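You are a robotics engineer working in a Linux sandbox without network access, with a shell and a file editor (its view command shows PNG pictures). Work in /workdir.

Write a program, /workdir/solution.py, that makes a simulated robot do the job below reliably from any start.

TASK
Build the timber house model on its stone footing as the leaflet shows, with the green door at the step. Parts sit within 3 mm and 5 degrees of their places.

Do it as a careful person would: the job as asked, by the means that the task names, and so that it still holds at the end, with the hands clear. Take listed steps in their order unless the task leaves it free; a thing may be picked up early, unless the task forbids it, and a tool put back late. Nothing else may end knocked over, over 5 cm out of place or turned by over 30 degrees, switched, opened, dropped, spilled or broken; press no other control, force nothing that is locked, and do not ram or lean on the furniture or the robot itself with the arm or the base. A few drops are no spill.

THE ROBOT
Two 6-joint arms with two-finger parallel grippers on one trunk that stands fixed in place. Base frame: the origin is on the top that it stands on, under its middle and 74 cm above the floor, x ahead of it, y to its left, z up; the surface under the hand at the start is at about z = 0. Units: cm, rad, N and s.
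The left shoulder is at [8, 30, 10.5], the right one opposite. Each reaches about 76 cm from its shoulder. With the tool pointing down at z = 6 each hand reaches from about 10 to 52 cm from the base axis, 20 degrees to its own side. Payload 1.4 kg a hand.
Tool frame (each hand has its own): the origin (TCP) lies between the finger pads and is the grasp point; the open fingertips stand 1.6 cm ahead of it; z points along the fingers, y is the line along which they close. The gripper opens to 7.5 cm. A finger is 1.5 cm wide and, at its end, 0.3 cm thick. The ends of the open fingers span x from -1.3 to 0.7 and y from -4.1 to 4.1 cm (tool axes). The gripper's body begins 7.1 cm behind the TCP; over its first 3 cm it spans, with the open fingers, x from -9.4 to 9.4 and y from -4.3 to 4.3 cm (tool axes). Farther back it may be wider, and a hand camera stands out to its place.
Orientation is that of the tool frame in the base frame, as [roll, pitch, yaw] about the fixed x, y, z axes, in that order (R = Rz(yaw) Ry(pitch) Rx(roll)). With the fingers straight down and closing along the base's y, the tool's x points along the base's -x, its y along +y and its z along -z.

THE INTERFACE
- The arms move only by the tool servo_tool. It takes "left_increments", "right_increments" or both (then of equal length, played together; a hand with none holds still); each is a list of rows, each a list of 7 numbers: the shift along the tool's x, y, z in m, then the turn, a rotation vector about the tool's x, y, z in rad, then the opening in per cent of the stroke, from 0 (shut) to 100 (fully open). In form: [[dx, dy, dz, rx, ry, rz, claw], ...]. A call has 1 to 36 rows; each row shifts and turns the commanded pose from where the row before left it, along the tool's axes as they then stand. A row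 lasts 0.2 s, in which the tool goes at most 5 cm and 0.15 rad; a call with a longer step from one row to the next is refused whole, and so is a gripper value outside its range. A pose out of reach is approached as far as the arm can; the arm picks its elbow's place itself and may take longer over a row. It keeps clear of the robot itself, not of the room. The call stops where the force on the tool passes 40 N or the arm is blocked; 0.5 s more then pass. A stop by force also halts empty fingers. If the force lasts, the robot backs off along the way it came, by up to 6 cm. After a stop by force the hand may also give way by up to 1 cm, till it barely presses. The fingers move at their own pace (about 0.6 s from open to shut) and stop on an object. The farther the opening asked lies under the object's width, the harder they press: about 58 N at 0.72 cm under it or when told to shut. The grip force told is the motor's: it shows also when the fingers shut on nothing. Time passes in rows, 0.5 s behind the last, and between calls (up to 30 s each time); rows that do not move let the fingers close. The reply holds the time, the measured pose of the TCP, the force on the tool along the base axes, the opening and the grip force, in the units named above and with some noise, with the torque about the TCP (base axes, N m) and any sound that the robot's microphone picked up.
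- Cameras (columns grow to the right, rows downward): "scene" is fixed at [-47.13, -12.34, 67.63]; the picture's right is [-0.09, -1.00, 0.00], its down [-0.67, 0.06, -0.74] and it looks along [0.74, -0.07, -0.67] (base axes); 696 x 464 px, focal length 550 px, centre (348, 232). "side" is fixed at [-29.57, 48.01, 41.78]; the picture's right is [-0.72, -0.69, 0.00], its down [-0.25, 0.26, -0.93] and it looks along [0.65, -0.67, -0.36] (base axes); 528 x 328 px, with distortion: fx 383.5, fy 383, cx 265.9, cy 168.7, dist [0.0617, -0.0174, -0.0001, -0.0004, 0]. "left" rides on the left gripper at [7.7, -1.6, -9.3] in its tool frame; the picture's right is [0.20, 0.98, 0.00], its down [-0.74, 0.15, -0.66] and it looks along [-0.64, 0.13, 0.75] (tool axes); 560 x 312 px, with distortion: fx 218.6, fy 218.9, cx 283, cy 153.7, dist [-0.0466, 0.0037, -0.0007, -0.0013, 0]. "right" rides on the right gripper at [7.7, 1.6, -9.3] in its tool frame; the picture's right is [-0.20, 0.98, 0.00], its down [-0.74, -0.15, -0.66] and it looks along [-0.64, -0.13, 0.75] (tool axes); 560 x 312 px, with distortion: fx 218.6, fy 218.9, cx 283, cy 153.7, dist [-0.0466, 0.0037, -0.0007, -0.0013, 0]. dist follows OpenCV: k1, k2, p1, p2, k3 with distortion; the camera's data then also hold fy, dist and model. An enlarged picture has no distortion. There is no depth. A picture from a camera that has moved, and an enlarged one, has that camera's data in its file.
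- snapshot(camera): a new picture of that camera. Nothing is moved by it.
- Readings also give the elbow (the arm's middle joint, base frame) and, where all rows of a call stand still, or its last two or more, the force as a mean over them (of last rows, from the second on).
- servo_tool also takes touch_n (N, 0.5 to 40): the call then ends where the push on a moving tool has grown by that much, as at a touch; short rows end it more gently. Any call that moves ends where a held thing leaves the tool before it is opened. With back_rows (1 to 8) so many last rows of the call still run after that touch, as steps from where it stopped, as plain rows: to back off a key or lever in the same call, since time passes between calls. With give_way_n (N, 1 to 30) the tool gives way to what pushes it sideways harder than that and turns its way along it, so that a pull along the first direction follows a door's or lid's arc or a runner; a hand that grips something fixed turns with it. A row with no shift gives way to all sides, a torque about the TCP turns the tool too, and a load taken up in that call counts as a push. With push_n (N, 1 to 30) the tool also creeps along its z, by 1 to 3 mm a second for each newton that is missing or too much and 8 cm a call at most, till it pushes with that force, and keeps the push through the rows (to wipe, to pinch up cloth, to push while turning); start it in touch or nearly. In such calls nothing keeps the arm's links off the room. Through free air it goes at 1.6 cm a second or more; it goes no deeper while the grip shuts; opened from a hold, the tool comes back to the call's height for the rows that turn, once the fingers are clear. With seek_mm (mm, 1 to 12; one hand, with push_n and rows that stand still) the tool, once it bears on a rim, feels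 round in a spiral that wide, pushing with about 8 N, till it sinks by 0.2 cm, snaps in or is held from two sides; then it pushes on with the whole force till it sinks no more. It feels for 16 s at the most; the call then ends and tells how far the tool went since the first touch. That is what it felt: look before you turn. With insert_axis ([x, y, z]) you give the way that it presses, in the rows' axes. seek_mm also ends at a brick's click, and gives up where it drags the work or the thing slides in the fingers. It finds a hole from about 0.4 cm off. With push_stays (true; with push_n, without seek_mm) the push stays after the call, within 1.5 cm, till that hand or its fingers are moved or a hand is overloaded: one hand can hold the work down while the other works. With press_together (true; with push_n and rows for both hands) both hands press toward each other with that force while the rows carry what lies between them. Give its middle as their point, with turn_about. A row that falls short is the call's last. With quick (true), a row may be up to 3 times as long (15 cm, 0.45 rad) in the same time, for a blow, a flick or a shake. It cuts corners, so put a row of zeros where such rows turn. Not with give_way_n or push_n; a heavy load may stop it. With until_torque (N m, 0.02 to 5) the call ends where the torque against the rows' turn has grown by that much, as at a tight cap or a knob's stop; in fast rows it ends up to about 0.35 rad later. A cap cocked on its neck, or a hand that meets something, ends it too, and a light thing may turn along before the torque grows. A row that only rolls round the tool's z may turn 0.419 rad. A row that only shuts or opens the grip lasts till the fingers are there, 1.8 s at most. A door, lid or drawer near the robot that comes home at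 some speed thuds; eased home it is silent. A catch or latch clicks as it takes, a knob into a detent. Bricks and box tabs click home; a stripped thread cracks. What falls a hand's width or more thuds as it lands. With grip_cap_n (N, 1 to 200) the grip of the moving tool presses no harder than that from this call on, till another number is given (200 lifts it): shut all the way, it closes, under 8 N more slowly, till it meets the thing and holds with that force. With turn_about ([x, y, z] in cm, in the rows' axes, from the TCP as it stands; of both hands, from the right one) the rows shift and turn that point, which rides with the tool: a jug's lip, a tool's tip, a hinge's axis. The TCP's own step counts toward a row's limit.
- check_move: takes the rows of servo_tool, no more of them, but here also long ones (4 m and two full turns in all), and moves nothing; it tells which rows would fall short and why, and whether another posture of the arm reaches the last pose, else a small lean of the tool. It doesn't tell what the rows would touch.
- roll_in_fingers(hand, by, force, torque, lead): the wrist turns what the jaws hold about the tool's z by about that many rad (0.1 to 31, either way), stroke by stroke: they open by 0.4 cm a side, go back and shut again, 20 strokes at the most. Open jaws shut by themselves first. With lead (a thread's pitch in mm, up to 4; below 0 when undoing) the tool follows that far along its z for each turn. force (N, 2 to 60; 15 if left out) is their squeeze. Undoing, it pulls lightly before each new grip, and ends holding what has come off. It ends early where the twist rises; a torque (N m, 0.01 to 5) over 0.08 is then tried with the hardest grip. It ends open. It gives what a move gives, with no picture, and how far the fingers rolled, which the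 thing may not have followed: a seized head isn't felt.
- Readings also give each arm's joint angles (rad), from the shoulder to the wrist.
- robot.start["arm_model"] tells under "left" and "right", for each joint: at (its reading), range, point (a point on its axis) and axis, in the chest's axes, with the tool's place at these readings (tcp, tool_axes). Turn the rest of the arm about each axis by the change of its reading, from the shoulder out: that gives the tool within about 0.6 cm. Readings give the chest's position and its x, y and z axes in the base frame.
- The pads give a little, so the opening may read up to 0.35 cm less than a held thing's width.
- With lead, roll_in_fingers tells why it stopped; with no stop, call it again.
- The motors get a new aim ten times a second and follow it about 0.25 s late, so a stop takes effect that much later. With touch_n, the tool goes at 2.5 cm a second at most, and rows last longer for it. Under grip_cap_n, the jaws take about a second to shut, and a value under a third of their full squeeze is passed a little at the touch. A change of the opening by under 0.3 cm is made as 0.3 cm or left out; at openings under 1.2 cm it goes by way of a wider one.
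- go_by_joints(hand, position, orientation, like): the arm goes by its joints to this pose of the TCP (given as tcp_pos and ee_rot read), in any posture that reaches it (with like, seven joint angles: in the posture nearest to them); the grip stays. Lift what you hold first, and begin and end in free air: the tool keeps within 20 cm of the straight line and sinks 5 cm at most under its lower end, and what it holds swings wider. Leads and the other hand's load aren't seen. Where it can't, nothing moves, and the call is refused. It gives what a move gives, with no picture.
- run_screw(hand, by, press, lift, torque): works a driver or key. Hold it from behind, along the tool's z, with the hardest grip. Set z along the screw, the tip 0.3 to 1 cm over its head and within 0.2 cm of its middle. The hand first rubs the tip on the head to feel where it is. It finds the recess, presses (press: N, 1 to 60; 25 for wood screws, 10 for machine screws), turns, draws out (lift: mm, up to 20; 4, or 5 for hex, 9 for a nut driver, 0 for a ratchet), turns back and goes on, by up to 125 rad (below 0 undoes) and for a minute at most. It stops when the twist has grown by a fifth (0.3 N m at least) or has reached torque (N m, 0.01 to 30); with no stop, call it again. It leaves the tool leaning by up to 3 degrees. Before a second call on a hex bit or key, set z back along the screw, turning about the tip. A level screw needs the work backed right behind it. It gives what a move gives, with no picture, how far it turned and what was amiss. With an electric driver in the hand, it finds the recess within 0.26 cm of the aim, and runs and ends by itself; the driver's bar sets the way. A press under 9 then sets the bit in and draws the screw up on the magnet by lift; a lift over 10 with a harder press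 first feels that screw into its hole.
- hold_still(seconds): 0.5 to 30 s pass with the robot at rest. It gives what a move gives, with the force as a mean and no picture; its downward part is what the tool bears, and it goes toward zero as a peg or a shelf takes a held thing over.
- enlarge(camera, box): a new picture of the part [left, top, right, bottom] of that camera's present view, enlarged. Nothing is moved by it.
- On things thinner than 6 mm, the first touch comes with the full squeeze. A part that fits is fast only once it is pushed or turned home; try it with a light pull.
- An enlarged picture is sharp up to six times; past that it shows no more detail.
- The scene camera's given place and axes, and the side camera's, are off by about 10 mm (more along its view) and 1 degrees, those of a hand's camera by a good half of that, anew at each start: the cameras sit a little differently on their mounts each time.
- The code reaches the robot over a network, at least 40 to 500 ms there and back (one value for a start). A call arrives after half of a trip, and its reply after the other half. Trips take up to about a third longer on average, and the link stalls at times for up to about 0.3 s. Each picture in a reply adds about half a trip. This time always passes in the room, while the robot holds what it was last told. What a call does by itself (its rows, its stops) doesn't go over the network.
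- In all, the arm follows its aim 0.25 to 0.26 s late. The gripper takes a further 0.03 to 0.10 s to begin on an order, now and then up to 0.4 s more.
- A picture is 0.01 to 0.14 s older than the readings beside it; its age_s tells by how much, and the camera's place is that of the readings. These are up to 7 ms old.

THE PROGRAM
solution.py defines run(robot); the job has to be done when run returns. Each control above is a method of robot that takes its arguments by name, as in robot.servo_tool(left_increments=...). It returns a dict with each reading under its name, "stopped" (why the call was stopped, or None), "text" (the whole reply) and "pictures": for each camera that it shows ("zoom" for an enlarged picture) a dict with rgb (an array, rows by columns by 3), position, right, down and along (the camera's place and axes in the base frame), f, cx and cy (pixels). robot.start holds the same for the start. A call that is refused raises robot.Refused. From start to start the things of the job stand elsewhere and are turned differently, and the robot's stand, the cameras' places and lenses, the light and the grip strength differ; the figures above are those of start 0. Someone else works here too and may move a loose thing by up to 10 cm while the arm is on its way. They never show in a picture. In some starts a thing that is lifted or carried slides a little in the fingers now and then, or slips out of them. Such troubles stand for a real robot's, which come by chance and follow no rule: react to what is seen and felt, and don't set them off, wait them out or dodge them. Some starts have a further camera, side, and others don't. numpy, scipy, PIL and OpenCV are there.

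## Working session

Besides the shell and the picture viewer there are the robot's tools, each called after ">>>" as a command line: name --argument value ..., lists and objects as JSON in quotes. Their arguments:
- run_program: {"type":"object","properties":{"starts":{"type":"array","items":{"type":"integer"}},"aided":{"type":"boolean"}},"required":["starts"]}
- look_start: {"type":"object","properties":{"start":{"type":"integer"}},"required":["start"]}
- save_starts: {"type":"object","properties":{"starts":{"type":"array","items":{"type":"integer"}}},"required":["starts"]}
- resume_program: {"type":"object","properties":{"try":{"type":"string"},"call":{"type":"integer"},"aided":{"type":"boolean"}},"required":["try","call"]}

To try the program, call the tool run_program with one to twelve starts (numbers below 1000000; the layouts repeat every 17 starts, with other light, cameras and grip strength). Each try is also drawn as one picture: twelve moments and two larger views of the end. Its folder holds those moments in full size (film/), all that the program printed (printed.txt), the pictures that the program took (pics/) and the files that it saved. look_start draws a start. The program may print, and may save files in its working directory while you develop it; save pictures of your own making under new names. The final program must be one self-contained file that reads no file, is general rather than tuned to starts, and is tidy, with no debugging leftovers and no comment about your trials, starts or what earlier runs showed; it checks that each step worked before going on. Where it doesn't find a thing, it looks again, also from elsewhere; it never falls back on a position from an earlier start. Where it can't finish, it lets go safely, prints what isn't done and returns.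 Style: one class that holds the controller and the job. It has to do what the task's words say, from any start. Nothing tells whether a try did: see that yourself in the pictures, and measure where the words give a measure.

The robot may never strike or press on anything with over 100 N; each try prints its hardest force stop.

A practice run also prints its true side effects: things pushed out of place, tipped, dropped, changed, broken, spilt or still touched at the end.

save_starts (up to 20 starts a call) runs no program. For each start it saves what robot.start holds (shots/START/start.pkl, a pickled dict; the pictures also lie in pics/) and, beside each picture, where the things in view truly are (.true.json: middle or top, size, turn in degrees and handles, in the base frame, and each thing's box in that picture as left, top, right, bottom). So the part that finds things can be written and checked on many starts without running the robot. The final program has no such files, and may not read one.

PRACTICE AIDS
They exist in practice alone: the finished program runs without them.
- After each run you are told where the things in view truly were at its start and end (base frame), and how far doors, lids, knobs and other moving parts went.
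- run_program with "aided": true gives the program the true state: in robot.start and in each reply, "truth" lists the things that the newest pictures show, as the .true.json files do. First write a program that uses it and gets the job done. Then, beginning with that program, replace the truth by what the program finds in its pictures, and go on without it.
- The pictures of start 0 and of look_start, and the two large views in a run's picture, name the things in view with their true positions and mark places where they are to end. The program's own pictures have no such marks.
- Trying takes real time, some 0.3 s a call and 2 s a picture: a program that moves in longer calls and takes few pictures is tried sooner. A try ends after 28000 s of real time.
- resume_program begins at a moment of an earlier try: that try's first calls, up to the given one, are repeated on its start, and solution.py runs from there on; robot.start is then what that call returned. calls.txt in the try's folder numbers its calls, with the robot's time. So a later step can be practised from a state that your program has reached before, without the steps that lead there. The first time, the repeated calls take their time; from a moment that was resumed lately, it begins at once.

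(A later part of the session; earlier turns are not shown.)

```bash
cd /workdir && cat src/a_math.py
```

```text
"""Build the timber house model with two arms and their cameras.

The parts are known solids. A Kalman filter fits their edges to the pictures and so
estimates both where they are and how far the arms' readings are off. Each part is
looked at, picked with a grasp that also suits its place, lined up by eye, lowered
and checked. Units: cm, rad, N.
"""
import contextlib
import itertools
from types import SimpleNamespace as Record

import cv2
import numpy as np
from scipy.linalg import block_diag
from scipy.ndimage import distance_transform_edt, gaussian_filter1d, maximum_filter, maximum_filter1d
from scipy.sparse.csgraph import dijkstra
from scipy.spatial import ConvexHull
from scipy.spatial.distance import cdist
from scipy.spatial.transform import Rotation

DEG = np.pi / 180
UP = np.array([0.0, 0.0, 1.0])


# ---------------------------------------------------------------- rigid motions

def turn(axis, angle):
    angle = np.asarray(angle, float)
    pose = np.zeros(angle.shape + (4, 4)) + np.eye(4)
    i, j = (axis + 1) % 3, (axis + 2) % 3
    pose[..., i, i] = pose[..., j, j] = np.cos(angle)
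    pose[..., j, i], pose[..., i, j] = np.sin(angle), -np.sin(angle)
    return pose


def shift(x=0.0, y=0.0, z=0.0):
    offset = np.stack(np.broadcast_arrays(x, y, z), -1)
    pose = np.zeros(offset.shape[:-1] + (4, 4)) + np.eye(4)
    pose[..., :3, 3] = offset
    return pose


def frame(axes, origin=(0, 0, 0)):
    """The pose whose x, y and z axes lie nearest to the three given ones."""
    left, _, right = np.linalg.svd(np.transpose(axes))
    pose = shift(*origin)
    pose[:3, :3] = left @ right
    return pose


def inv(pose):
    return np.linalg.inv(pose)


def apply(pose, points):
    return points @ np.swapaxes(pose[..., :3, :3], -1, -2) + pose[..., None, :3, 3]


def from_twist(twist):
    pose = shift(*twist[:3])
    pose[:3, :3] = Rotation.from_rotvec(twist[3:]).as_matrix()
    return pose


def to_twist(pose):
    return np.r_[pose[:3, 3], Rotation.from_matrix(pose[:3, :3]).as_rotvec()]


def angle_of(pose):
    return np.arccos(np.clip((np.trace(pose, axis1=-2, axis2=-1) - 2) / 2, -1, 1))


def nudged(pose, twist):
    """The pose moved by a twist that is given along the base's axes, about the pose's origin."""
    return shift(*pose[:3, 3]) @ from_twist(twist) @ shift(*-pose[:3, 3]) @ pose


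def adjoint(pose):
    """Takes a small twist in the pose's own axes to the base frame."""
    rotation = pose[:3, :3]
    lever = np.cross(pose[:3, 3], rotation.T).T
    return np.block([[rotation, lever], [np.zeros((3, 3)), rotation]])


def along(ways, lengths):
    """Shifts by these lengths along these ways."""
    return shift(*np.moveaxis(np.asarray(lengths)[..., None] * ways, -1, 0))


def unit(vectors):
    return vectors / np.maximum(np.linalg.norm(vectors, axis=-1, keepdims=True), 1e-9)


# ---------------------------------------------------------------- the robot

JOINT_AXES = (2, 1, 1, 1, 0, 2)
JOINT_OFFSETS = shift(np.array([0, 2, 0, -6, 0, 0]), 0, np.array([0, 0, 26.4, 24.5, 7.4, 0]))
TCP = shift(4.4, 0, 16.62)
LOWER = np.array([-2.583, -1.536, 0.035, -1.536, -1.536, -2.059])
UPPER = np.array([2.583, 2.059, 3.054, 1.536, 1.536, 2.059])
FRICTION = np.array([0.006, 0.010, 0.012, 0.005, 0.010, 0.010])  # how far a joint trails its aim
LEAD = np.array([0.0035, 0.010, 0.0055, 0.005, 0.005, 0.0045])  # by how much its aim must lead a moving joint
LEAD_BIAS = np.array([0, -0.003, 0.0045, -0.004, 0, 0])
SIDEWAYS = np.array([True, False, False, False, True, True])    # the joints that rest in a vertical move
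LINK_MASSES = np.array([0, 1.47, 0.98, 0.47, 0.4, 0.7])
LINK_CENTRES = np.array([[0, 0, 0], [0, 0, 13], [-5, 0, 12], [0, 0, 5], [0, 0, 2], [0.5, 0, 6]])
LEVERS = np.array([40, 40, 35, 22, 18, 10])                     # how far the hand moves for a joint's turn
PARKED = np.array([0, -0.35, 1.3, 1.45, 0, 0])
MARGIN = 2.0                                                    # kept around the arm on its way
OVERHANG = 16                                                   # how far the hands go beyond the things
STROKE = 7.5
EMPTY = 0.25                                                    # fingers this close hold nothing
ROW_UNITS = np.array([100, 100, 100, 1, 1, 1])

# What the filter learns of an arm, six numbers each: (expected value, spread).
ARM_ERRORS = (
    ([0, 0.005, 0, 0, 0, 0], [0.015, 0.025, 0.025, 0.045, 0.045, 0.045]),        # joint zeros
    ([0, 0.0012, 0.0004, 0.006, 0.013, 0], [1e-4, 1e-3, 1e-3, 6e-3, 0.01, 1e-4]),  # sag per N m
    ([0.45, 0.07, 0.05, 0.1, 0.08, 0.14], [0.15, 0.06, 0.06, 0.1, 0.08, 0.1]),  # play per lag
    ([0] * 6, [0.001, 0.001, 0.0012, 0.0015, 0.0015, 0.0015]),                  # the rest
    ([0, 0, 0, 0, -0.012, 0], [0.9, 0.5, 0.35, 0.009, 0.013, 0.002]),           # shoulder's place
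    ([0] * 6, [0.45, 0.45, 0.9, 0.01, 0.01, 0.01]),                             # camera's mount
)

# The robot's bulk as balls (x, y, z, radius), link by link.
LINK_BALLS = (
    [(0, 0, -6, 3.9), (2, 0, 0, 3.7)],
    [(0, 0, z, 3.8) for z in (5, 9, 13, 17, 21)] + [(0, 0, 26.4, 5)],
    [(-4, 0, 3, 4.8), (-6, 0, 24.5, 4.5)] + [(-6, 0, z, 3.7) for z in (7, 11, 15, 19)],
    [(-3.5, 0, 2, 3.8), (-5, 0, 7.4, 4.2)],
    [(0, 0, 0, 4)],
)
HAND_BALLS = ([(x, y, -7.5, 1.7) for x in (-8.4, -5.8, -3.2, -0.6) for y in (-3.4, -1.1, 1.1, 3.4)]
              + [(-4.4, 0, z, 3.4) for z in (-11, -14)] + [(-8.4, 0, -9.8, 1.8)]
              + [(x, 0, -11.8, 1.3) for x in (0, 2, 4, 6)])
FINGER_ROWS = ((1.3, -0.9, 0.3), (0.7, -1.5, 0.36), (0, -2.2, 0.46), (-0.8, -3, 0.6),  # z, far x, radius
               (-1.8, -4, 0.8), (-3, -5.4, 1), (-4.5, -8, 1.3), (-6, -9.6, 1.5))
FINGER_BALLS = np.array([(x, r, z, r) for z, far, r in FINGER_ROWS
                         for x in np.linspace(0.7 - r, far + r, 2 + int((0.7 - far - 2 * r) / (1.3 * r)))])
STAND_BALLS = np.array([(0, 0, 2, 5), (0, 0, 8, 4), (-13, 0, 65, 7.5)]  # the mast and the arms' feet
                       + [(max(-0.38 * (z - 8), -15), 0, z, 2.7) for z in range(12, 61, 3)]
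                       + [(x, y0 + y, -0.8, 2.3) for x in (4, 8) for y0 in (-30, 30) for y in (-8.5, -6, 6, 8.5)])


def link_poses(angles):
    """The six links in the shoulder's frame; the angles may come in any array of sixes."""
    poses, pose = [], np.eye(4)
    for k, axis in enumerate(JOINT_AXES):
        pose = pose @ JOINT_OFFSETS[k] @ turn(axis, angles[..., k])
        poses.append(pose)
    return np.stack(poses, -3)


def forward(angles):
    return link_poses(angles)[..., 5, :, :] @ TCP


def inverse(pose):
    """Joint angles for tool poses in the shoulder's frame; nan where out of reach."""
    upper, fore, bend = 26.4, np.hypot(24.5, 6), np.arctan2(6, 24.5)
    wrist = (pose @ inv(TCP))[..., :3, 3]
    pan = np.arctan2(wrist[..., 1], wrist[..., 0])
    rest = turn(2, -pan) @ pose
    pitch = np.arctan2(rest[..., 0, 2], rest[..., 2, 2]) % (2 * np.pi)
    out = np.hypot(wrist[..., 0], wrist[..., 1]) - 2 - 7.4 * np.sin(pitch)
    up = wrist[..., 2] - 7.4 * np.cos(pitch)
    cosine = (out ** 2 + up ** 2 - upper ** 2 - fore ** 2) / (2 * upper * fore)
    elbow = np.arccos(np.where(np.abs(cosine) < 1, cosine, np.nan))
    lean = np.arctan2(out, up) - np.arctan2(fore * np.sin(elbow), upper + fore * cosine)
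    return np.stack([pan, lean, elbow + bend, pitch - lean - elbow - bend,
                     -np.arcsin(np.clip(rest[..., 1, 2], -1, 1)),
                     np.arctan2(rest[..., 1, 0], rest[..., 1, 1])], -1)


def joint_room(angles):
    """How far the angles are from joint limits and from a straight or locked arm."""
    room = np.minimum(angles - LOWER, UPPER - angles) - [0, 0, 0.45, 0, 0.2, 0]
    wrist = link_poses(angles)[..., 4, :2, 3]
    off_axis = (wrist[..., 0] * np.cos(angles[..., 0]) + wrist[..., 1] * np.sin(angles[..., 0]) - 9) / 20
    return np.nan_to_num(np.minimum(room.min(-1), off_axis), nan=-1)


def efforts(path):
    """How many rows each step along a path of joint angles takes at an even pace."""
    poses = forward(path)
    steps = inv(poses[:-1]) @ poses[1:]
    return np.maximum(np.linalg.norm(steps[:, :3, 3], axis=1) / 3.6, angle_of(steps) / 0.12)


def gravity_torques(angles):
    poses = link_poses(angles)
    centres = apply(poses, LINK_CENTRES[:, None])[..., 0, :]
    torques = []
    for k, axis in enumerate(JOINT_AXES):
        lever = LINK_MASSES[k:] @ (centres[..., k:, :] - poses[..., k, None, :3, 3])
        torques.append((np.cross(lever, [0, 0, -0.0981]) * poses[..., k, :3, axis]).sum(-1))
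    return np.stack(torques, -1)


# ---------------------------------------------------------------- the parts

CREAM, BLACK, PINE, BROWN, RED, WHITE, GREEN, GREY = range(8)
PAINTS = (  # hue, least and most brightness, tolerance
    ((1, 0.92, 0.785), 18, 250, 0.035), ((1, 0.97, 0.97), 0, 48, 0.12),
    ((1, 0.77, 0.48), 18, 255, 0.06), ((1, 0.58, 0.32), 6, 190, 0.06),
    ((1, 0.25, 0.22), 6, 190, 0.13), ((1, 0.93, 0.86), 12, 255, 0.1),
    ((0.35, 1, 0.5), 12, 160, 0.15), ((1, 1, 1), 28, 255, 0.04))


def box(x0, x1, y0, y1, z0, z1):
    return np.array(list(itertools.product((x0, x1), (y0, y1), (z0, z1))), float)


def block(half_x, half_y, z0, z1, x=0.0):
    return box(x - half_x, x + half_x, -half_y, half_y, z0, z1)


def prism(axis, start, end, outline):
    return np.array([np.insert(np.array(p, float), axis, t) for p in outline for t in (start, end)])


def rod(x, *rings):
    return np.array([(x + r * np.cos(a), r * np.sin(a), z) for z, r in rings
                     for a in np.arange(12) * np.pi / 6])


def footing_solids():
    solids = [(block(4.97, 8, 0.8, 2), CREAM)]
    for side in (-1, 1):
        span = (0, 6 * side - 1.03, 6 * side + 1.03)
        solids.append((box(7.03 * side, 10 * side, -8, 8, 0.8, 2), CREAM))
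        solids.append((prism(*span, [(s * y, z) for s in (-1, 1)
                                     for y, z in ((2.96, 0.8), (2.96, 1.86), (2.85, 2))]), CREAM))
        solids += [(prism(*span, [(8 * s, 0.8), (8 * s, 2), (5.15 * s, 2), (5.04 * s, 1.86),
                                  (5.04 * s, 0.8)]), CREAM) for s in (-1, 1)]
    return solids + [(block(10, 8, 0, 0.8), BLACK), (box(-1.78, 1.78, -7.38, -5.82, 2, 2.5), PINE)]


def post_solids():
    lip = [(-1, 0), (-0.355, 0), (-0.355, 7.65), (-0.5, 7.8), (-1, 7.8)]
    corner = np.vstack([box(0.355, 1, 0.355, 1, 0, 7.65), box(0.5, 1, 0.5, 1, 7.8, 7.8)[::2]])
    shaft = [box(-1, 0.5, -1, 0.5, 0, 7.8), prism(0, 0.5, 1, lip), prism(1, 0.5, 1, lip), corner]
    return [(np.vstack([np.maximum(solid, [-1, -1, 0.15]), solid[solid[:, 2] == 0].clip(-0.85, 0.85)]), BROWN)
            for solid in shaft] + [(rod(0, (7.8, 0.355), (9.45, 0.355), (9.8, 0.2)), PINE)]


def wall_solids(half_length, *windows):
    return [(block(half_length, 0.3, 0, 6.5), RED)] + [(block(1.12, 0.305, 2.44, 5.09, x), GREY) for x in windows]


def gable_solids():
    return [(block(1, 5.8, 0, 1.2), BROWN), (block(0.4, 0.65, 1.2, 3.45), RED)] + [
        (prism(0, -0.4, 0.4, [(0.65 * s, 1.2), (5.8 * s, 1.2), (0.8 * s, 4.7), (0.65 * s, 4.55)]), RED)
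        for s in (-1, 1)]


def roof_solids():
    return [(block(8.6, 0.9, 5, 6.4), BLACK)] + [
        (prism(0, -8.6, 8.6, [(7.17 * s, 0), (7.18 * s, 0.62), (0.9 * s, 5), (0.6 * s, 4.53)]), BLACK)
        for s in (-1, 1)]


def rack_solids():
    cuts = [-9.85] + [y + 0.38 * s for y in SLOTS for s in (-1, 1)] + [9.85]
    return [(block(4.48, 9.85, 0, 0.6), PINE)] + [
        (box(-4.48, 4.48, a, b, 0.6, 2.2), PINE) for a, b in zip(cuts[::2], cuts[1::2])]


SLOTS = (-8.25, -2.75, 2.75, 8.25)
SOLIDS = {  # each thing as convex solids with their paints; the origin is the middle of its foot
    "footing": footing_solids(),
    "post": post_solids(),
    "end wall": wall_solids(3.425, 0),
    "window wall": wall_solids(5.425, -2.2, 2.2),
    "door wall": wall_solids(5.425, -3.2, 3.2) + [(block(1.41, 0.305, 0.01, 5.33), GREY),
                                                  (block(1.1, 0.31, 0.02, 5.04), GREEN)],
    "plate": [(block(7.6, 0.985, 0, 1), PINE)] + [(rod(x, (-0.005, 0.425), (1.005, 0.425)), BLACK)
                                                  for x in (-6, 6)],
    "gable": gable_solids(),
    "ridge beam": [(block(7.8, 0.6, 0.62, 2), PINE), (block(5.55, 0.6, 0, 0.62), PINE),
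                   (block(0.4, 0.4, 2, 5.2), PINE)],
    "roof": roof_solids(),
    "chimney": [(block(1.1, 1.1, 0, 3), WHITE), (block(0.46, 0.46, -0.005, 3.005), BLACK)],
    "rack": rack_solids(),
    "full rack": rack_solids() + [(box(-3.425, 3.425, y - 0.3, y + 0.3, 0.6, 7.1), RED) for y in SLOTS],
    "leaflet": [(prism(0, -21, 21, [(-9.65, 0), (-9.3, 0), (6, 26.5), (5.65, 26.5)]), WHITE),
                (block(21, 9.65, 0, 0.3), WHITE)]
    + [(prism(0, x - 0.15, x + 0.15, [(-9.2, 0.3), (9.65, 0.3), (1, 18)]), WHITE) for x in (-10.7, 10.7)],
}


def depths(shape, points):
    """For each point and solid: how far outside of it the point lies (at least)."""
    return np.maximum.reduceat(points @ shape.planes[:, :3].T + shape.planes[:, 3], shape.first, axis=-1)


def make_shape(kind):
    """The faces of a thing, and points along its edges."""
    planes, paints, points, ways, lengths = [], [], [], [], []
    for corners, paint in SOLIDS[kind]:
        faces = np.unique(ConvexHull(corners).equations.round(6), axis=0)
        planes.append(faces)
        paints += [paint] * len(faces)
        on_face = np.abs(corners @ faces[:, :3].T + faces[:, 3]) < 1e-4
        for i, j in itertools.combinations(range(len(corners)), 2):
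            if (on_face[i] & on_face[j]).sum() >= 2:
                edge = corners[j] - corners[i]
                count = int(np.clip(round(np.linalg.norm(edge) / 0.25), 1, 60))
                points += list(corners[i] + np.outer(np.arange(count) + 0.5, edge / count))
                ways += [unit(edge)] * count
                lengths += [np.linalg.norm(edge)] * count
    corners = np.vstack([c for c, _ in SOLIDS[kind]])
    sizes = [len(p) for p in planes]
    shape = Record(planes=np.vstack(planes), first=np.cumsum([0] + sizes[:-1]), paints=np.array(paints),
                   solid=np.repeat(np.arange(len(sizes)), sizes), corners=corners,
                   solids=SOLIDS[kind], low=corners.min(0), high=corners.max(0))
    shape.middle, shape.radius = (shape.low + shape.high) / 2, np.linalg.norm(shape.high - shape.low) / 2

    # Keep only edges that show: not those buried, or where two solids of one paint lie flush.
    points, ways, lengths = np.array(points), np.array(ways), np.array(lengths)
    across = unit(np.cross(ways, [0.31, 0.52, 0.79]))
    around = np.arange(24)[:, None, None] * np.pi / 12
    depth = depths(shape, points + 0.003 * (across * np.cos(around) + np.cross(ways, across) * np.sin(around)))
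    inside, paint = depth.min(-1) < 0, shape.paints[shape.first][depth.argmin(-1)]
    mixed = np.where(inside, paint, -1).max(0) > np.where(inside, paint, 99).min(0)
    shows = np.flatnonzero((inside.sum(0) < 24) & ((inside.sum(0) != 12) | mixed))
    shows = shows[np.sort(np.unique((points[shows] * 20).round(), axis=0, return_index=True)[1])]
    if kind == "leaflet":  # its foot is lost in its shadow
        shows = shows[points[shows, 2] > 0.5]
    shape.points, shape.ways, shape.lengths = points[shows], ways[shows], lengths[shows]
    shape.steps = shape.lengths / np.clip((shape.lengths / 0.25).round(), 1, 60)
    shape.skin = shape.points[np.unique((shape.points / 1.2).round(), axis=0, return_index=True)[1]]
    if kind == "footing":  # the sockets' walls lie in deep shade
        upright = np.abs(shape.planes[:, 2]) < 0.1
        shape.paints[upright & (np.abs(shape.planes[:, 3]) < 7.5) & (shape.paints == CREAM)] = BLACK
    return shape


def surface_samples(shape, count, random):
    """Points strewn evenly over a thing, with their normals and paints."""
    hulls = [(ConvexHull(corners), paint) for corners, paint in shape.solids]
    triangles = np.vstack([hull.points[hull.simplices] for hull, _ in hulls])
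    faces = np.vstack([np.c_[hull.equations[:, :3], [paint] * hull.nsimplex] for hull, paint in hulls])
    areas = np.linalg.norm(np.cross(*np.moveaxis(triangles[:, 1:] - triangles[:, :1], 1, 0)), axis=1)
    picks = random.choice(len(areas), 10 * count, p=areas / areas.sum())
    points, faces = (random.dirichlet([1, 1, 1], len(picks))[..., None] * triangles[picks]).sum(1), faces[picks]
    outer = np.flatnonzero((depths(shape, points + 0.002 * faces[:, :3]).min(-1) > 0) & (faces[:, 3] != GREY))[:count]
    return points[outer], faces[outer, :3], faces[outer, 3].astype(int)


SHAPES = {kind: make_shape(kind) for kind in SOLIDS}
FALLEN = {"gable": [(1, 99.7)], "roof": [(0, 136.6), (1, 90), (0, 180)], "footing": [], "leaflet": [],
          "rack": [], "full rack": []}
LEVEL_AXES = np.array([np.eye(4), turn(2, np.pi / 2), turn(1, np.pi / 2)])  # turn a thing's x, y or z to lie along x


def resting(shape, turned):
    """The thing turned about its middle and laid on the table at the origin."""
    pose = turned @ shift(*-shape.middle)
    return shift(z=-apply(pose, shape.corners)[:, 2].min()) @ pose


def fallen_rests(kind):
    """The ways in which a thing can lie when it does not stand upright."""
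    return [resting(SHAPES[kind], turn(axis, angle * DEG)) for axis, angle in FALLEN.get(kind, [(0, 90)])]


def lookalikes(kind, pose):
    """The pose, and others that the paints alone do not tell from it."""
    yaws = {"post": (0, 30, 60), "chimney": (0, 30, 60), "leaflet": (0, 180)}.get(kind, [0])
    if pose[2, 2] < 0.9:
        yaws = (0, 90, 180, 270) if kind == "end wall" else (0, 180)
    middle = shift(*apply(pose, SHAPES[kind].middle[None])[0])
    return [middle @ turn(2, yaw * DEG) @ inv(middle) @ pose for yaw in yaws]


def flipped(kind, pose):
    """The poses in which a thing has much the same outline. One that is alike either way up is taken as upright."""
    quarters = np.arange(4) * np.pi / 2
    turns = {"end wall": turn(1, quarters), "window wall": turn(1, quarters[::2]), "door wall": turn(1, quarters[::2]),
             "plate": turn(0, quarters), "chimney": np.vstack([turn(0, quarters), turn(1, quarters[1::2])])}
    middle = shift(*SHAPES[kind].middle)
    poses = pose @ middle @ turns.get(kind, [np.eye(4)]) @ inv(middle)
    return [pose for pose in poses if pose[2, 2] > -0.1 or kind not in ("plate", "chimney")]


def cast(scene, rays):
    """Where rays from the origin first meet the scene, a list of (shape, pose)."""
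    hit = Record(depth=np.full(len(rays), 1e3), paint=np.full(len(rays), -1), normal=np.zeros((len(rays), 3)))
    headings = unit(rays)
    for shape, pose in scene:
        middle = pose[:3, :3] @ shape.middle + pose[:3, 3]
        near = np.flatnonzero(middle @ middle - (headings @ middle) ** 2 < shape.radius ** 2)
        if not len(near):
            continue
        normals = shape.planes[:, :3] @ pose[:3, :3].T
        slope = rays[near] @ normals.T + 1e-12
        reach = (normals @ pose[:3, 3] - shape.planes[:, 3]) / slope
        entering = np.where(slope < 0, reach, -1e9)
        enter = np.maximum.reduceat(entering, shape.first, axis=1)
        leave = np.minimum.reduceat(np.where(slope > 0, reach, 1e9), shape.first, axis=1)
        enter[(enter > leave) | (enter < 0)] = 1e9
        nearer = enter.min(1) < hit.depth[near]
        near, enter = near[nearer], enter[nearer]
        face = np.where(shape.solid == enter.argmin(1)[:, None], entering[nearer], -1e9).argmax(1)
        hit.depth[near], hit.paint[near], hit.normal[near] = enter.min(1), shape.paints[face], normals[face]
    return hit


def distance(scene, points, limit=9.0):
    """How far the points are from the scene at least, up to the limit."""
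    flat = points.reshape(-1, 3)
    least = np.full(len(flat), limit)
    for shape, pose in scene:
        middle = pose[:3, :3] @ shape.middle + pose[:3, 3]
        near = np.flatnonzero(((flat - middle) ** 2).sum(1) < (shape.radius + limit) ** 2)
        local = apply(inv(pose), flat[near])
        rough = np.linalg.norm(np.maximum(np.abs(local - shape.middle) - shape.high + shape.middle, 0), axis=1)
        close = rough < least[near]
        fine = depths(shape, local[close]).min(-1)
        near = near[close]
        least[near] = np.minimum(least[near], np.where(fine > 0, np.maximum(fine, rough[close]), fine))
    return least.reshape(points.shape[:-1])


# ---------------------------------------------------------------- the job

STEPS = [(kind, shift(x, y, z) @ turn(2, yaw * DEG)) for kind, x, y, z, yaw in (  # in the footing's frame
    ("post", -6, 4, 0.8, 270), ("post", 6, 4, 0.8, 180), ("post", -6, -4, 0.8, 0), ("post", 6, -4, 0.8, 90),
    ("window wall", 0, 4, 2, 0), ("end wall", -6, 0, 2, 90), ("end wall", 6, 0, 2, 90),
    ("door wall", 0, -4, 2, 0), ("plate", 0, 4, 8.6, 0), ("plate", 0, -4, 8.6, 0),
    ("gable", -6, 0, 9.6, 0), ("gable", 6, 0, 9.6, 0), ("ridge beam", 0, 0, 12.4, 0),
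    ("roof", 0, 0, 9.8, 0), ("chimney", 0, 0, 16.2, 0))]
TIP = np.array([-0.3, 0, 1.3])  # the middle of the fingertips
ACROSS_X, ACROSS_Y, ACROSS_Z = turn(2, np.pi / 2), np.eye(4), turn(0, np.pi / 2)


def make_part(symmetry, passes, enters, grips, makeshifts=()):
    """How a part is handled.

    It looks the same so many times in a turn. Coming down to its place, it passes the top of what is
    around it at one height and enters its fit at another. Each grip gives a frame whose y is the line
    along which the fingers close, the width there, places for the fingertips, the best first, and skews
    that closing the fingers will undo. Makeshift grips only serve to pick up a part that has fallen over.
    """
    grasps = []
    for number, (closing, width, places, *skews) in enumerate([*grips, *makeshifts]):
        for place, skew, flip, tilt in itertools.product(places, (0, *skews), (0, 180), np.arange(48) * 7.5 * DEG):
            corner = 0.55 * abs(np.sin(tilt)) * (1 if np.cos(tilt) < 0.2 else -1)
            pose = shift(*place) @ closing @ shift(z=corner) @ turn(2, (flip + skew) * DEG) @ turn(1, tilt)
            drawback = 0.08 * np.linalg.norm(np.subtract(place, places[0])) + 0.1 * abs(skew)
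            grasps.append((pose @ shift(*-TIP), closing[:3, 1], width, drawback, number < len(grips) and not skew))
    poses, normals, widths, drawbacks, firm = map(np.array, zip(*grasps))
    return Record(turns=turn(2, np.arange(symmetry) * 2 * np.pi / symmetry), passes=passes, enters=enters,
                  grasps=poses, normals=normals, widths=widths, drawbacks=drawbacks, firm=firm)


def way_out(tools, slant):
    """The ways by which tools leave their grasps: up across the closing line, and by the slant to the tool's back."""
    closing, back = tools[..., :3, 1], -tools[..., :3, 2]
    up = unit(UP - closing * np.where(np.abs(closing[..., 2:]) > 0.1, closing[..., 2:], 0))
    return unit(up + slant * unit(back - up * (back * up).sum(-1, keepdims=True)))


def along_x(offsets, *heights, across=(0,)):
    return [(x, y, z) for z in heights for offset in offsets for x in {offset, -offset} for y in across]


def wall_part(length, *offsets):
    faces = (-0.12, 0.12)
    makeshifts = [(ACROSS_Z, 6.5, along_x([0, length / 4, length / 2 - 0.9], 3.25, across=faces)),
                  (ACROSS_Y, 0.6, along_x([0, length / 2 - 1.2], 5.3, 1.2)),
                  (ACROSS_X, length, along_x([0], 3.25, 1.2, 5.3, across=faces))]
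    return make_part(2, 8.6, 6.6, [(ACROSS_Y, 0.6, along_x([0, *offsets], 4.2, 2.75))],
                     [grip for grip in makeshifts if grip[1] < STROKE])


PARTS = {
    "post": make_part(1, 1.2, 1.2, [(closing, 2, along_x([0], 4.8, 6)) for closing in (ACROSS_X, ACROSS_Y)]),
    "end wall": wall_part(6.85, 1, 2.3),
    "window wall": wall_part(10.85, 2.5),
    "door wall": wall_part(10.85, 2.5),
    "plate": make_part(2, 2, 2, [(ACROSS_Y, 1.97, along_x([0, 2, 4], 0.5))], [(ACROSS_Z, 1, along_x([0, 4], 0.5))]),
    "gable": make_part(2, 1, 1, [(ACROSS_X, 0.8, [(0, y, 2.35) for y in (0, -1.2, 1.2)])],
                       [(ACROSS_X @ ACROSS_Z, 1.2,
                         [(x, y, 0.6) for y in (0, -3.5, 3.5) for x in (-0.82, 0.82)])]),
    "ridge beam": make_part(2, 1.9, 1.9, [(ACROSS_Y, 1.2, along_x([0, 2, 4], 0.8))],
                            [(ACROSS_Z, 2, along_x([2.5, 4.5], 1))]),
    "roof": make_part(2, 7.85, 2.9, [(ACROSS_Y, 1.8, along_x([0, 2.5, 5], 5.55), -15, 15)],
                      [(turn(0, 55 * DEG * side), 0.52, along_x([0, 5.5], 1.7, across=[5.15 * side]))
                       for side in (-1, 1)]),
    "chimney": make_part(4, 1.4, 1.4, [(closing, 2.2, along_x([0], 1, 1.5)) for closing in (ACROSS_X, ACROSS_Y)]),
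}
LOOSE_HEIGHT = 11  # no loose part stands higher
HOVER = 1.8      # how far above its first obstacle a hand or part arrives
LEEWAY = 1.8     # how much wider than a part the fingers open
GRIP_FORCE = 35
TOUCH_FORCE = 14  # ends a move down
SLANTS = (0, 1.7)  # how far aside a hand may set out, for each cm above a grasp
DETOUR = 12  # what a change of grasp costs, against the ease of grasps
```

```bash
cd /workdir && cat src/f_plan.py src/g_job.py
```

```text
    # ------------------------------------------------------------ choosing grasps

    def rise(self, thing, pose, tools, ways):
        """How far out along their ways from these tool poses the fingers are clear of the thing at this pose."""
        tips = (tools @ [*TIP, 1])[..., :3]
        return np.maximum((ways @ apply(pose, thing.shape.corners).T).max(-1) - (tips * ways).sum(-1) + HOVER, 3.5)

    def grasps(self, thing):
        """The ways to hold a thing; where it is held, that one as it truly is."""
        poses = PARTS[thing.kind].grasps.copy()
        for arm in self.arms:
            if arm.held is thing:
                poses[arm.grasp] = inv(thing.local)
        return poses

    def ease(self, arm, thing, pose, slant=0, fitting=False):
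        """For each grasp, how easily the arm comes straight to the thing at this pose; -inf where it can't.

        Fitting, the thing comes down with the hand into its place on the house.
        """
        part, tools = PARTS[thing.kind], pose @ self.grasps(thing)
        worth, level = np.full(len(tools), -np.inf), np.abs(tools[:, 2, 1])
        suits = part.firm | (not fitting) | ((np.arange(len(tools)) == arm.grasp) & (arm.held is thing))
        usable = np.flatnonzero((level < 0.95) & (tools[:, 2, 2] < 0.1) & suits)
        usable = usable[joint_room(inverse(inv(self.shoulder(arm)) @ tools[usable])) > -0.1]
        if not len(usable):
            return worth
        tools = tools[usable]
        ways = UP if fitting else way_out(tools, slant)
        top = np.maximum(self.rise(thing, pose, tools, ways), fitting * (part.passes + HOVER))
        heights = np.linspace(0, 1, 4)[:, None] * top
        heights[1] = part.enters + 0.4 if fitting else 1.5
        angles = self.solve(arm, along(ways, heights) @ tools)
        lean = np.linalg.norm((self.shoulder(arm) @ forward(angles) - tools)[..., :3, :3], axis=(2, 3)) / np.sqrt(2)
        room = joint_room(self.readings_for(arm, angles)).min(0)
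        reached = (room > 0.02) & (lean[:2].max(0) < 0.02) & (lean[3] < 0.35)
        scene = self.scene([thing]) + [(thing.shape, pose)]
        clear = np.zeros(len(tools))
        for width in set(part.widths[usable[reached]]):
            some = reached & (part.widths[usable] == width)
            clear[some] = self.clearance(arm, angles[:, some].reshape(-1, 6), min(width + LEEWAY, STROKE), scene,
                                         alone=True).reshape(4, -1).min(0)
        clear[(clear > 0.05) & ~part.firm[usable]] += 0.2  # makeshift grips are meant to graze
        reach = np.linalg.norm(tools[:, :2, 3] - arm.shoulder[:2, 3], axis=1)
        merit = (np.interp(clear, [0.05, 0.3, 0.9], [-12, 0.6, 1.8]) + np.interp(room, [0.02, 0.035, 0.2], [-5, 0.2, 1])
                 - 3 * lean[3] - 1.5 * tools[:, 2, 2] - 0.01 * reach - 2 * level[usable] - slant)
        for earlier in [tool for mover, tool in self.attempts if mover is arm]:
            off = inv(earlier) @ tools
            merit -= 3 * np.exp(-(np.linalg.norm(off[:, :3, 3], axis=1) / 5) ** 2 - (angle_of(off) / 0.45) ** 2)
        worth[usable] = np.where(clear > 0.05, merit, -np.inf)
        return worth - part.drawbacks

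    def eases(self, thing, pose, **options):
        return np.array([self.ease(arm, thing, pose, **options) for arm in self.arms])

    def slants(self, thing):
        return SLANTS[:1] if thing.parent else SLANTS

    def picks(self, thing):
        """The same for taking the thing from where it is; in a hand, it has its grasp."""
        if not any(held is thing for held in self.held()):
            return np.max([self.eases(thing, self.pose(thing), slant=slant) for slant in self.slants(thing)], axis=0)
        indices = np.arange(len(PARTS[thing.kind].grasps))
        return np.where([(indices == arm.grasp) & (arm.held is thing) for arm in self.arms], 0, -np.inf)

    def make_plan(self, thing, worths, parent=None, goal=None):
        """The best of the worths by arm and grasp, to bring the thing to the goal in the parent's frame."""
        arm, index = np.unravel_index(worths.argmax(), worths.shape)
        return Record(thing=thing, arm=self.arms[arm], index=index, grasp=self.grasps(thing)[index], taker=None,
                      width=PARTS[thing.kind].widths[index], parent=parent, goal=goal, worth=worths.max())

    def free_spots(self, thing, pick, count):
        """Poses for a thing on the free table, near an arm that can pick it: upright, or the same side down as now."""
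        sides = [*turn(0, np.arange(4) * np.pi / 2), *turn(1, np.array([1, 3]) * np.pi / 2)]
        rests = [np.eye(4), resting(thing.shape, max(sides, key=lambda side: side[2] @ self.pose(thing)[2]))]
        x, y, yaw = self.random.uniform([0, -50, 0], [55, 50, 2 * np.pi], (40 * count, 3)).T
        spots = shift(x, y) @ turn(2, yaw) @ np.resize(rests, (len(x), 4, 4))
        points = apply(spots, thing.shape.skin[::3])
        inside = (points[..., :2] @ self.bounds[:, :2].T + self.bounds[:, 2] < -OVERHANG).all((1, 2))
        shoulders = [arm.shoulder[:2, 3] for arm, worths in zip(self.arms, pick) if np.isfinite(worths).any()]
        near = (np.abs(cdist(np.c_[x, y], shoulders) - 33) < 13).any(1)
        spots, points = spots[inside & near], points[inside & near]
        to_mast = np.linalg.norm(points[..., :2], axis=-1).min(1) - 8
        room = np.minimum(distance(self.scene([thing]), points).min(1), to_mast)
        return spots[np.argsort(-np.minimum(room, 5) + 1.5 * self.random.random(len(room)))][:count]

    def stopovers(self, thing, pick, fit, count):
        """Plans to set the thing down where it can be taken anew, once or twice over."""
        spots = [*self.free_spots(thing, pick, count), *thing.spots]
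        stops = np.array([self.eases(thing, spot) for spot in spots])
        if thing.kind.endswith("wall"):  # a wall stands badly by itself
            stops -= DETOUR / 2
        onward = (stops + fit).max((1, 2))
        further = np.array([((stops + stop).max((1, 2)) + onward).max() for stop in stops]) - DETOUR
        return [self.make_plan(thing, pick + stop + rest - DETOUR, None, spot)
                for spot, stop, rest in zip(spots, stops, np.maximum(onward, further))]

    def handovers(self, thing, pick, fit, count):
        """Plans to pass the thing to the other hand, which may in turn pass it back."""
        part, grasps = PARTS[thing.kind], self.grasps(thing)
        rankings = [*pick, *fit, *[np.where(part.firm, 0, -np.inf)] * 2]
        some = np.unique([np.argsort(3 * self.random.random(len(grasps)) - worth)[:count] for worth in rankings])
        hands = np.array([self.hand_balls(self.arms[0], min(width + LEEWAY, STROKE)) for width in part.widths[some]])
        centres, radii = apply(grasps[some], hands[..., :3]), hands[0, :, 3]
        apart = np.array([((cdist(hand, centres.reshape(-1, 3)) - radii[:, None]).min(0).reshape(len(some), -1)
                           - radii).min(1) for hand in centres])
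        room = (distance([(thing.shape, np.eye(4))], centres) - radii).min(1)
        diverging = grasps[some, :3, 2] @ grasps[some, :3, 2].T < 0.6
        passing = np.where((apart > 0.4) & diverging & (room > 0.25) & part.firm[some],
                           2 * np.minimum(apart, 1.5) - DETOUR, -np.inf)
        value = fit[:, some]
        value = np.maximum(value, (passing + value[::-1, None]).max(2))
        worths = pick[:, some, None] + passing + value[::-1, None]
        plans = []
        for flat in np.argsort(self.random.random(worths.size) - worths.ravel())[:count // 2]:
            side, gives, takes = np.unravel_index(flat, worths.shape)
            if np.isfinite(worths[side, gives, takes]) and sum(np.isfinite(plan.worth) for plan in plans) < 4:
                chosen = np.full((2, *pick.shape), -np.inf)
                chosen[0, side, some[gives]] = chosen[1, 1 - side, some[takes]] = worths[side, gives, takes]
                plan, taker = (self.make_plan(thing, worth) for worth in chosen)
                merit, plan.goal = self.meeting(plan, taker)
                plan.taker, plan.worth = taker, plan.worth + merit
                plans.append(plan)
        return plans

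    def meeting(self, giver, taker):
        """(merit, pose) of a place in the air where two arms hold a thing at once; best low over the bare table."""
        thing, scene = giver.thing, self.scene([giver.thing])
        poses = self.shoulder(giver.arm) @ forward(self.postures(giver.arm, 8000)) @ inv(giver.grasp)
        poses = poses[(poses @ taker.grasp)[:, 2, 2] < 0.1]
        angles = [inverse(inv(self.shoulder(plan.arm)) @ poses @ plan.grasp @ shift(z=[[0], [-8]]))
                  for plan in (giver, taker)]
        room = joint_room(np.array(angles)).min((0, 1))
        best = np.argsort(0.004 * poses[:, 2, 3] - np.minimum(room, 0.2))[:60]
        best = best[room[best] > 0.08]
        if not len(best):
            return -np.inf, None
        points = apply(poses[best], thing.shape.skin[::2])
        clear = np.minimum(distance(scene, points), points[..., 2]).min(1)
        bodies = []
        for plan, own in zip((giver, taker), angles):
            around = self.clearance(plan.arm, own[:, best].reshape(-1, 6), STROKE, scene, alone=True)
            clear = np.minimum(clear, around.reshape(2, -1).min(0))
            centres, radii = self.balls(plan.arm, own[0, best], 0)
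            bodies.append(centres)
        gaps = np.linalg.norm(bodies[0][:, :, None] - bodies[1][:, None], axis=-1) - radii - radii[:, None]
        clear = np.minimum(clear, np.minimum(gaps[:, -17:].min((1, 2)), gaps[:, :, -17:].min((1, 2))) - 2)
        below = distance(scene, points * [1, 1, 0]).min(1)
        merit = (np.where(clear > 1.5, 0.4 * np.minimum(clear, 4.5), -np.inf) + 5 * np.minimum(room[best], 0.2)
                 + 0.15 * np.minimum(below, 6) - 0.04 * poses[best, 2, 3])
        return merit.max(), poses[best[merit.argmax()]]

    def choose(self, things, place):
        """The next move that brings one of the things to its place, or to where it gets another grasp."""
        footing, kind = self.things[0], things[0].kind
        goals = place @ PARTS[kind].turns
        picks = [self.picks(thing) for thing in things]
        fits = [[self.eases(thing, self.pose(footing) @ goal, fitting=True) for goal in goals] for thing in things]
        plans = [self.make_plan(thing, pick + fit, footing, goal)
                 for thing, pick, own in zip(things, picks, fits) for fit, goal in zip(own, goals)]
        for detours, count, enough in ((None, 0, 0), (self.stopovers, 30, -3), (self.handovers, 20, -6),
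                                       (self.stopovers, 100, -9), (self.handovers, 40, -np.inf)):
            for thing, pick, own in zip(things, picks, fits):
                if detours and np.isfinite(pick).any():
                    plans += detours(thing, pick, np.max(own, axis=0), count)
            best = max(plans, key=lambda plan: plan.worth)
            if best.worth > enough:
                best.thing.spots = [] if best.parent or best.taker else [best.goal]
                return best
        raise RuntimeError(f"no grasp brings the {kind} to its place")

    # ------------------------------------------------------------ handling

    def see(self, views, may_slide=True):
        """Fit what is known to the views. Things that do not show as they should are left out, and noted."""
        if not views:
            return
        held = self.held()
        for thing in held:
            self.doubt(thing, 0.3 * IN_HAND)
        before = self.belief()
        self.fit(views)
        astray = [thing for thing in self.all_but(held) if thing.match < 0.32 - 2.5 / max(thing.shown, 1)]
        loose = [thing for thing in held if may_slide and thing.shown > 5 and thing.match < 0.7]
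        if astray or loose:
            print('   doubt', [(t.kind, round(float(t.shown)), round(float(t.match), 2)) for t in astray + loose])  # DEBUG
            supports = [thing.shown * (thing.match - 0.45) for thing in loose]
            self.restore(before)
            self.fit(views, self.all_but(astray + loose))
            for thing, support in zip(loose, supports):
                self.follow(thing, views, support)
        for post in self.of_kind("post"):
            if post.shown > 8 and post.match > 0.6 and self.read_grooves(post, views):
                print('   TURNED', post.grooves)  # DEBUG
                astray.append(post)
        latest = max(thing.step or 0 for thing in self.things)
        for thing in astray:
            built_in = thing.step is not None and thing.step < latest - 4
            thing.sure = built_in or hasattr(thing.parent, "shoulder")

    def follow(self, thing, views, support):
        """Fit a held part to the views, as having slid in the fingers where that has clearly more support."""
        arm, before = thing.parent, self.belief()
        down = -unit(self.pose(arm)[2, :3] * [1, 0, 1])
        guesses = [(thing.kind, shift(*TIP) @ turn(1, angle * DEG) @ shift(*(way * down - TIP)) @ thing.local)
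                   for way in (-0.8, 0, 0.8, 1.6, 2.4) for angle in (-26, -13, 0, 13, 26)]
        outcomes = self.try_out(thing, guesses, views, SLID, arm)
        print('   follow', round(support, 1), outcomes and (round(outcomes[0][0], 1), to_twist(thing.local @ inv(guesses[7][1])).round(2)))  # DEBUG
        if not outcomes or outcomes[0][0] < support + 3 + 0.05 * thing.shown:
            self.restore(before)
            self.fit(views, [thing])

    def pick(self, plan):
        arm, thing, pose = plan.arm, plan.thing, self.pose(plan.thing)
        if self.held():
            way = -(pose @ plan.grasp)[:3, 2]
        else:
            slant = max(self.slants(thing), key=lambda slant: self.ease(arm, thing, pose, slant)[plan.index])
            way = way_out(pose @ plan.grasp, slant)
        rise = self.rise(thing, pose, pose @ plan.grasp, way)

        def target(height):
            return along(way, height) @ self.pose(thing) @ plan.grasp

        def check(views):
            self.see(views)
            print('   hover', round(thing.shown, 1), round(thing.match, 2))  # DEBUG
            if not thing.sure or (thing.shown > 4 and thing.match < 0.3 - 0.1 * self.troubles):
                thing.sure = False
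                raise RuntimeError(f"the {thing.kind} is not where it was")

        if not self.held():
            delivery = self.pose(plan.parent) @ plan.goal @ plan.grasp
            self.make_way(arm, self.solve(arm, np.array([target(rise), delivery])))
            for member in [thing] + [other for other in self.things if other is thing.parent]:
                self.doubt(member, 0.3 * member.spread)
        self.set_gap(arm, plan.width + LEEWAY)
        self.travel(arm, *self.solve(arm, target([rise, 0])))
        arm.way = way
        check([self.overview(camera) for camera in (arm, *self.fixed)])
        for _ in range(2):
            check(self.close_ups(self.outline(thing), [arm]))
            self.steer(arm, target(rise - 1.2), TIP + [[0, 0, 0], [3, 0, 0]], 0.15)
        thing.sure = False
        self.slide(arm, target(0))
        self.set_gap(arm, 0, grip_cap_n=GRIP_FORCE)
        print('   picked', round((self.pose(arm) - target(0))[:3, 3] @ way, 2), arm.stance.gap, way)  # DEBUG
        if abs(arm.stance.gap + 0.05 - plan.width) > 0.25:
            self.set_gap(arm, max(plan.width, arm.stance.gap) + LEEWAY)
            raise RuntimeError(f"the {thing.kind} is not gripped")
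        self.take_hold(plan)
        giver = self.other(arm)
        if giver.held:
            giver.way = -self.pose(giver)[:3, 2]
            self.let_go(giver)
        else:
            self.withdraw(arm, rise)
        self.see(self.close_ups(self.outline(thing), [arm, *self.fixed], 2.5))
        self.withdraw(arm)

    def take_hold(self, plan):
        """The pads have squared and centred the part."""
        arm, thing = plan.arm, plan.thing
        local = shift(*-TIP) @ inv(self.pose(arm)) @ self.pose(thing)
        normal = local[:3, :3] @ PARTS[thing.kind].normals[plan.index]
        skew = np.cross(normal * np.sign(normal[1]), [0, 1, 0])
        local = from_twist(np.r_[0, 0, 0, skew]) @ local
        local[1, 3] -= (local @ plan.grasp @ [*TIP, 1])[1]
        self.attach(thing, arm, shift(*TIP) @ local, IN_HAND + np.r_[0, 0, 0, 0.5 * np.abs(skew)])
        arm.held, arm.grasp, thing.sure, thing.step, thing.stray = thing, plan.index, True, None, False

    def let_go(self, arm):
        thing, arm.held = arm.held, None
        self.set_gap(arm, arm.stance.gap + LEEWAY)
        self.withdraw(arm, self.rise(thing, self.pose(thing), self.pose(arm), arm.way))

    def hand_over(self, plan):
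        arm, thing = plan.arm, plan.thing
        angles = self.solve(arm, plan.goal @ inv(thing.local))
        self.make_way(arm, angles)
        self.travel(arm, angles)
        self.pick(plan.taker)

    def misfit(self, plan):
        """How far the corners of the part's foot are aside from their places and above them, and how it is turned."""
        foot, pose, goal = self.foot(plan.thing), self.pose(plan.thing), self.pose(plan.parent) @ plan.goal
        offsets = apply(pose, foot) - apply(goal, foot)
        return Record(aside=np.linalg.norm(offsets[:, :2], axis=1).max(), above=offsets[:, 2].mean(),
                      turned=angle_of(inv(goal) @ pose))

    def foot(self, thing):
        return block(*0.8 * thing.shape.high[:2], 0, 0)[::2]

    def place(self, plan):
        arm, thing, part = plan.arm, plan.thing, PARTS[plan.thing.kind]
        passes, enters = (part.passes, part.enters) if plan.parent else (1, 0)

        def target(height):
            return shift(z=height) @ self.pose(plan.parent) @ plan.goal @ inv(thing.local)

        def points(height):
            skin = apply(self.pose(plan.parent) @ plan.goal, thing.shape.skin)
            skin = skin[skin[:, 2] < skin[:, 2].min() + 5]
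            return np.vstack([skin + [0, 0, height], skin * [1, 1, 0] + [0, 0, skin[:, 2].min() + enters - 1]])

        def check():
            above = self.misfit(plan).above
            self.see(self.close_ups(points(above), self.cameras.values(), 1.5), above > enters - 0.5)
            misfit, slide = self.misfit(plan), shift(*-TIP) @ thing.local @ plan.grasp @ shift(*TIP)
            print('   misfit', np.round([misfit.aside, misfit.above, misfit.turned / DEG], 2), round(thing.shown, 1), round(thing.match, 2), arm.force)  # DEBUG
            if misfit.above > enters - 0.5:
                if not self.things[0].sure:
                    raise RuntimeError("the footing is not where it was")
                if thing.match < 0.25:
                    raise RuntimeError(f"the {thing.kind} is not seen in the hand")
                if np.linalg.norm(slide[:3, 3]) > 0.7 or angle_of(slide) > 6 * DEG:
                    raise RuntimeError(f"the {thing.kind} has slid in the fingers")
            return misfit

        def line_up(height):
            for attempt in range(5):
                self.steer(arm, target(height), apply(thing.local, self.foot(thing)), 0.08 if plan.parent else 0.2)
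                misfit = check()
                if misfit.aside < (0.11 + 0.02 * attempt if plan.parent else 0.6) + misfit.turned:
                    return
            raise RuntimeError(f"the {thing.kind} does not line up")

        def sink(height):
            self.slide(arm, target(height))
            misfit = check()
            stuck = misfit.above > height + 0.45 or misfit.turned > 5 * DEG
            if stuck and (misfit.above > enters - 0.5 or self.troubles < 2):
                raise RuntimeError(f"the {thing.kind} does not go in")
            return misfit

        self.make_way(arm, self.solve(arm, target(np.array([0, passes + HOVER]))))
        self.travel(arm, *self.solve(arm, target(np.array([passes + HOVER, 0]))))
        arm.sinks = np.arange(0, passes + HOVER + 2, 2.5)
        self.face(self.other(arm), points(enters + 0.4), [self.eye(arm)], [thing], 35)
        arm.sinks = [0]
        for member in self.family(self.things[0]):
            self.doubt(member, 0.1 * member.spread)
        self.see([self.overview(camera) for camera in self.arms])
        check()
        if passes > enters + 1:
            line_up(passes + 0.5)
        if passes <= enters + 1 or sink(enters + 0.4).aside > 0.1:
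            line_up(enters + 0.4)
        for height in (enters - 0.9, enters - 2.2):
            if height > 0.05:
                sink(max(height, 0.25))
        sink(-0.1)
        self.release(plan)

    def release(self, plan):
        arm, thing = plan.arm, plan.thing
        pose = self.pose(thing)
        thing.spots = []
        if plan.parent:
            self.attach(thing, plan.parent, shift(z=max(self.misfit(plan).above, 0) / 2) @ plan.goal, SET_DOWN)
        else:
            self.attach(thing, None, shift(*(pose - plan.goal)[:2, 3]) @ plan.goal, ON_TABLE)
        self.let_go(arm)
        self.see(self.close_ups(self.outline(thing), self.cameras.values()))
        thing.sure = thing.sure and thing.match > 0.45
        print('   released', to_twist(inv(plan.goal) @ thing.local).round(2), round(thing.shown, 1), round(thing.match, 2))  # DEBUG

    # ------------------------------------------------------------ the job

    def undone(self):
        """The steps whose part does not sit in its place. A part that was seen to sit there gets more leeway."""
        steps = []
        for step, (kind, place) in enumerate(STEPS):
            for thing in self.of_kind(kind):
                off = shift(*-thing.shape.middle) @ inv(self.pose(self.things[0]) @ place @ PARTS[kind].turns)
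                off = off @ self.pose(thing) @ shift(*thing.shape.middle)
                error = np.maximum(np.linalg.norm(off[:, :3, 3], axis=1) / 0.25, angle_of(off) / (4.2 * DEG)).min()
                if thing.parent is self.things[0] and error < (2 if thing.step == step else 1):
                    thing.step = step
                    break
                if thing.step == step:
                    thing.step = None
            else:
                steps.append((kind, place))
        return steps

    def advance(self):
        """Make the next move. Returns whether one was left to make."""
        self.review()
        steps = self.undone()
        if not steps:
            return False
        things = [thing for thing in self.of_kind(steps[0][0]) if thing.step is None]
        things = self.held() or [thing for thing in things if thing.stray and self.troubles < 3] or things
        plan = self.choose(things, next(place for kind, place in steps if kind == things[0].kind))
        print('PLAN', len(steps), plan.thing.kind, 'place' if plan.arm.held else 'pick', plan.arm.name, round(plan.worth, 1), self.pose(plan.thing)[:3, 3].round(1), 'direct' if plan.parent else plan.goal[:3, 3].round(0), 'HANDOVER' if plan.taker else '')  # DEBUG
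        target = self.pose(plan.parent) @ plan.goal if plan.arm.held else self.pose(plan.thing)
        self.attempts.append((plan.arm, target @ plan.grasp))
        if not plan.arm.held:
            self.pick(plan)
        elif plan.taker:
            self.hand_over(plan)
        else:
            self.place(plan)
        self.attempts.pop()
        if len(self.undone()) < len(steps):
            self.attempts = []
        return True

    def recover(self):
        """After a trouble: note what has slipped out of the fingers, and get the hands clear."""
        self.take_readings(self.robot.hold_still(seconds=1))
        self.headroom = -np.inf
        for stance in self.stances:
            self.remove(stance)
        for arm in self.arms:
            arm.sinks = [0]
            if arm.held:
                thing = arm.held
                thing.sure = arm.stance.gap > EMPTY
                if not thing.sure:
                    self.attach(thing, None, self.pose(thing), FALLING)
                    arm.held = None
        for arm in self.arms:
            self.withdraw(arm)
        if self.troubles % 4 == 0:
            for arm in self.arms:
                self.try_travel(arm, PARKED)

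    def build(self):
        for arm in self.arms:
            self.unfold(arm)
        for _ in range(100):
            try:
                if self.troubles:
                    self.recover()
                if not self.surveyed:
                    self.survey()
                elif not self.advance():
                    break
                self.troubles = 0
            except self.mishaps as trouble:
                print('TROUBLE', trouble)  # DEBUG
                self.troubles += 1
                if self.troubles > 9:
                    raise

    def set_down(self):
        """Put what a hand still holds on a free spot; failing that, lower it till it touches."""
        for thing in self.held():
            arm = thing.parent
            with contextlib.suppress(*self.mishaps):
                pick = self.picks(thing)
                plans = [self.make_plan(thing, pick + self.eases(thing, spot), None, spot)
                         for spot in self.free_spots(thing, pick, 100)]
                self.place(max(plans, key=lambda plan: plan.worth))
            if arm.held:
                arm.way = UP
                with contextlib.suppress(*self.mishaps):
                    self.slide(arm, shift(z=-self.outline(thing)[:, 2].min()) @ self.pose(arm))
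                self.attach(thing, None, self.pose(thing), ON_TABLE)
                self.let_go(arm)

    def work(self):
        try:
            self.build()
        except self.mishaps as trouble:
            print("Stopped:", trouble)
            for remedy in (self.recover, self.set_down):
                with contextlib.suppress(*self.mishaps):
                    remedy()
        for arm in self.arms:
            with contextlib.suppress(*self.mishaps):
                self.make_way(arm, self.angles(arm))
        left = [kind for kind, _ in self.undone()]
        print("Not in place: " + ", ".join(left) if left else "The house is built.")
```

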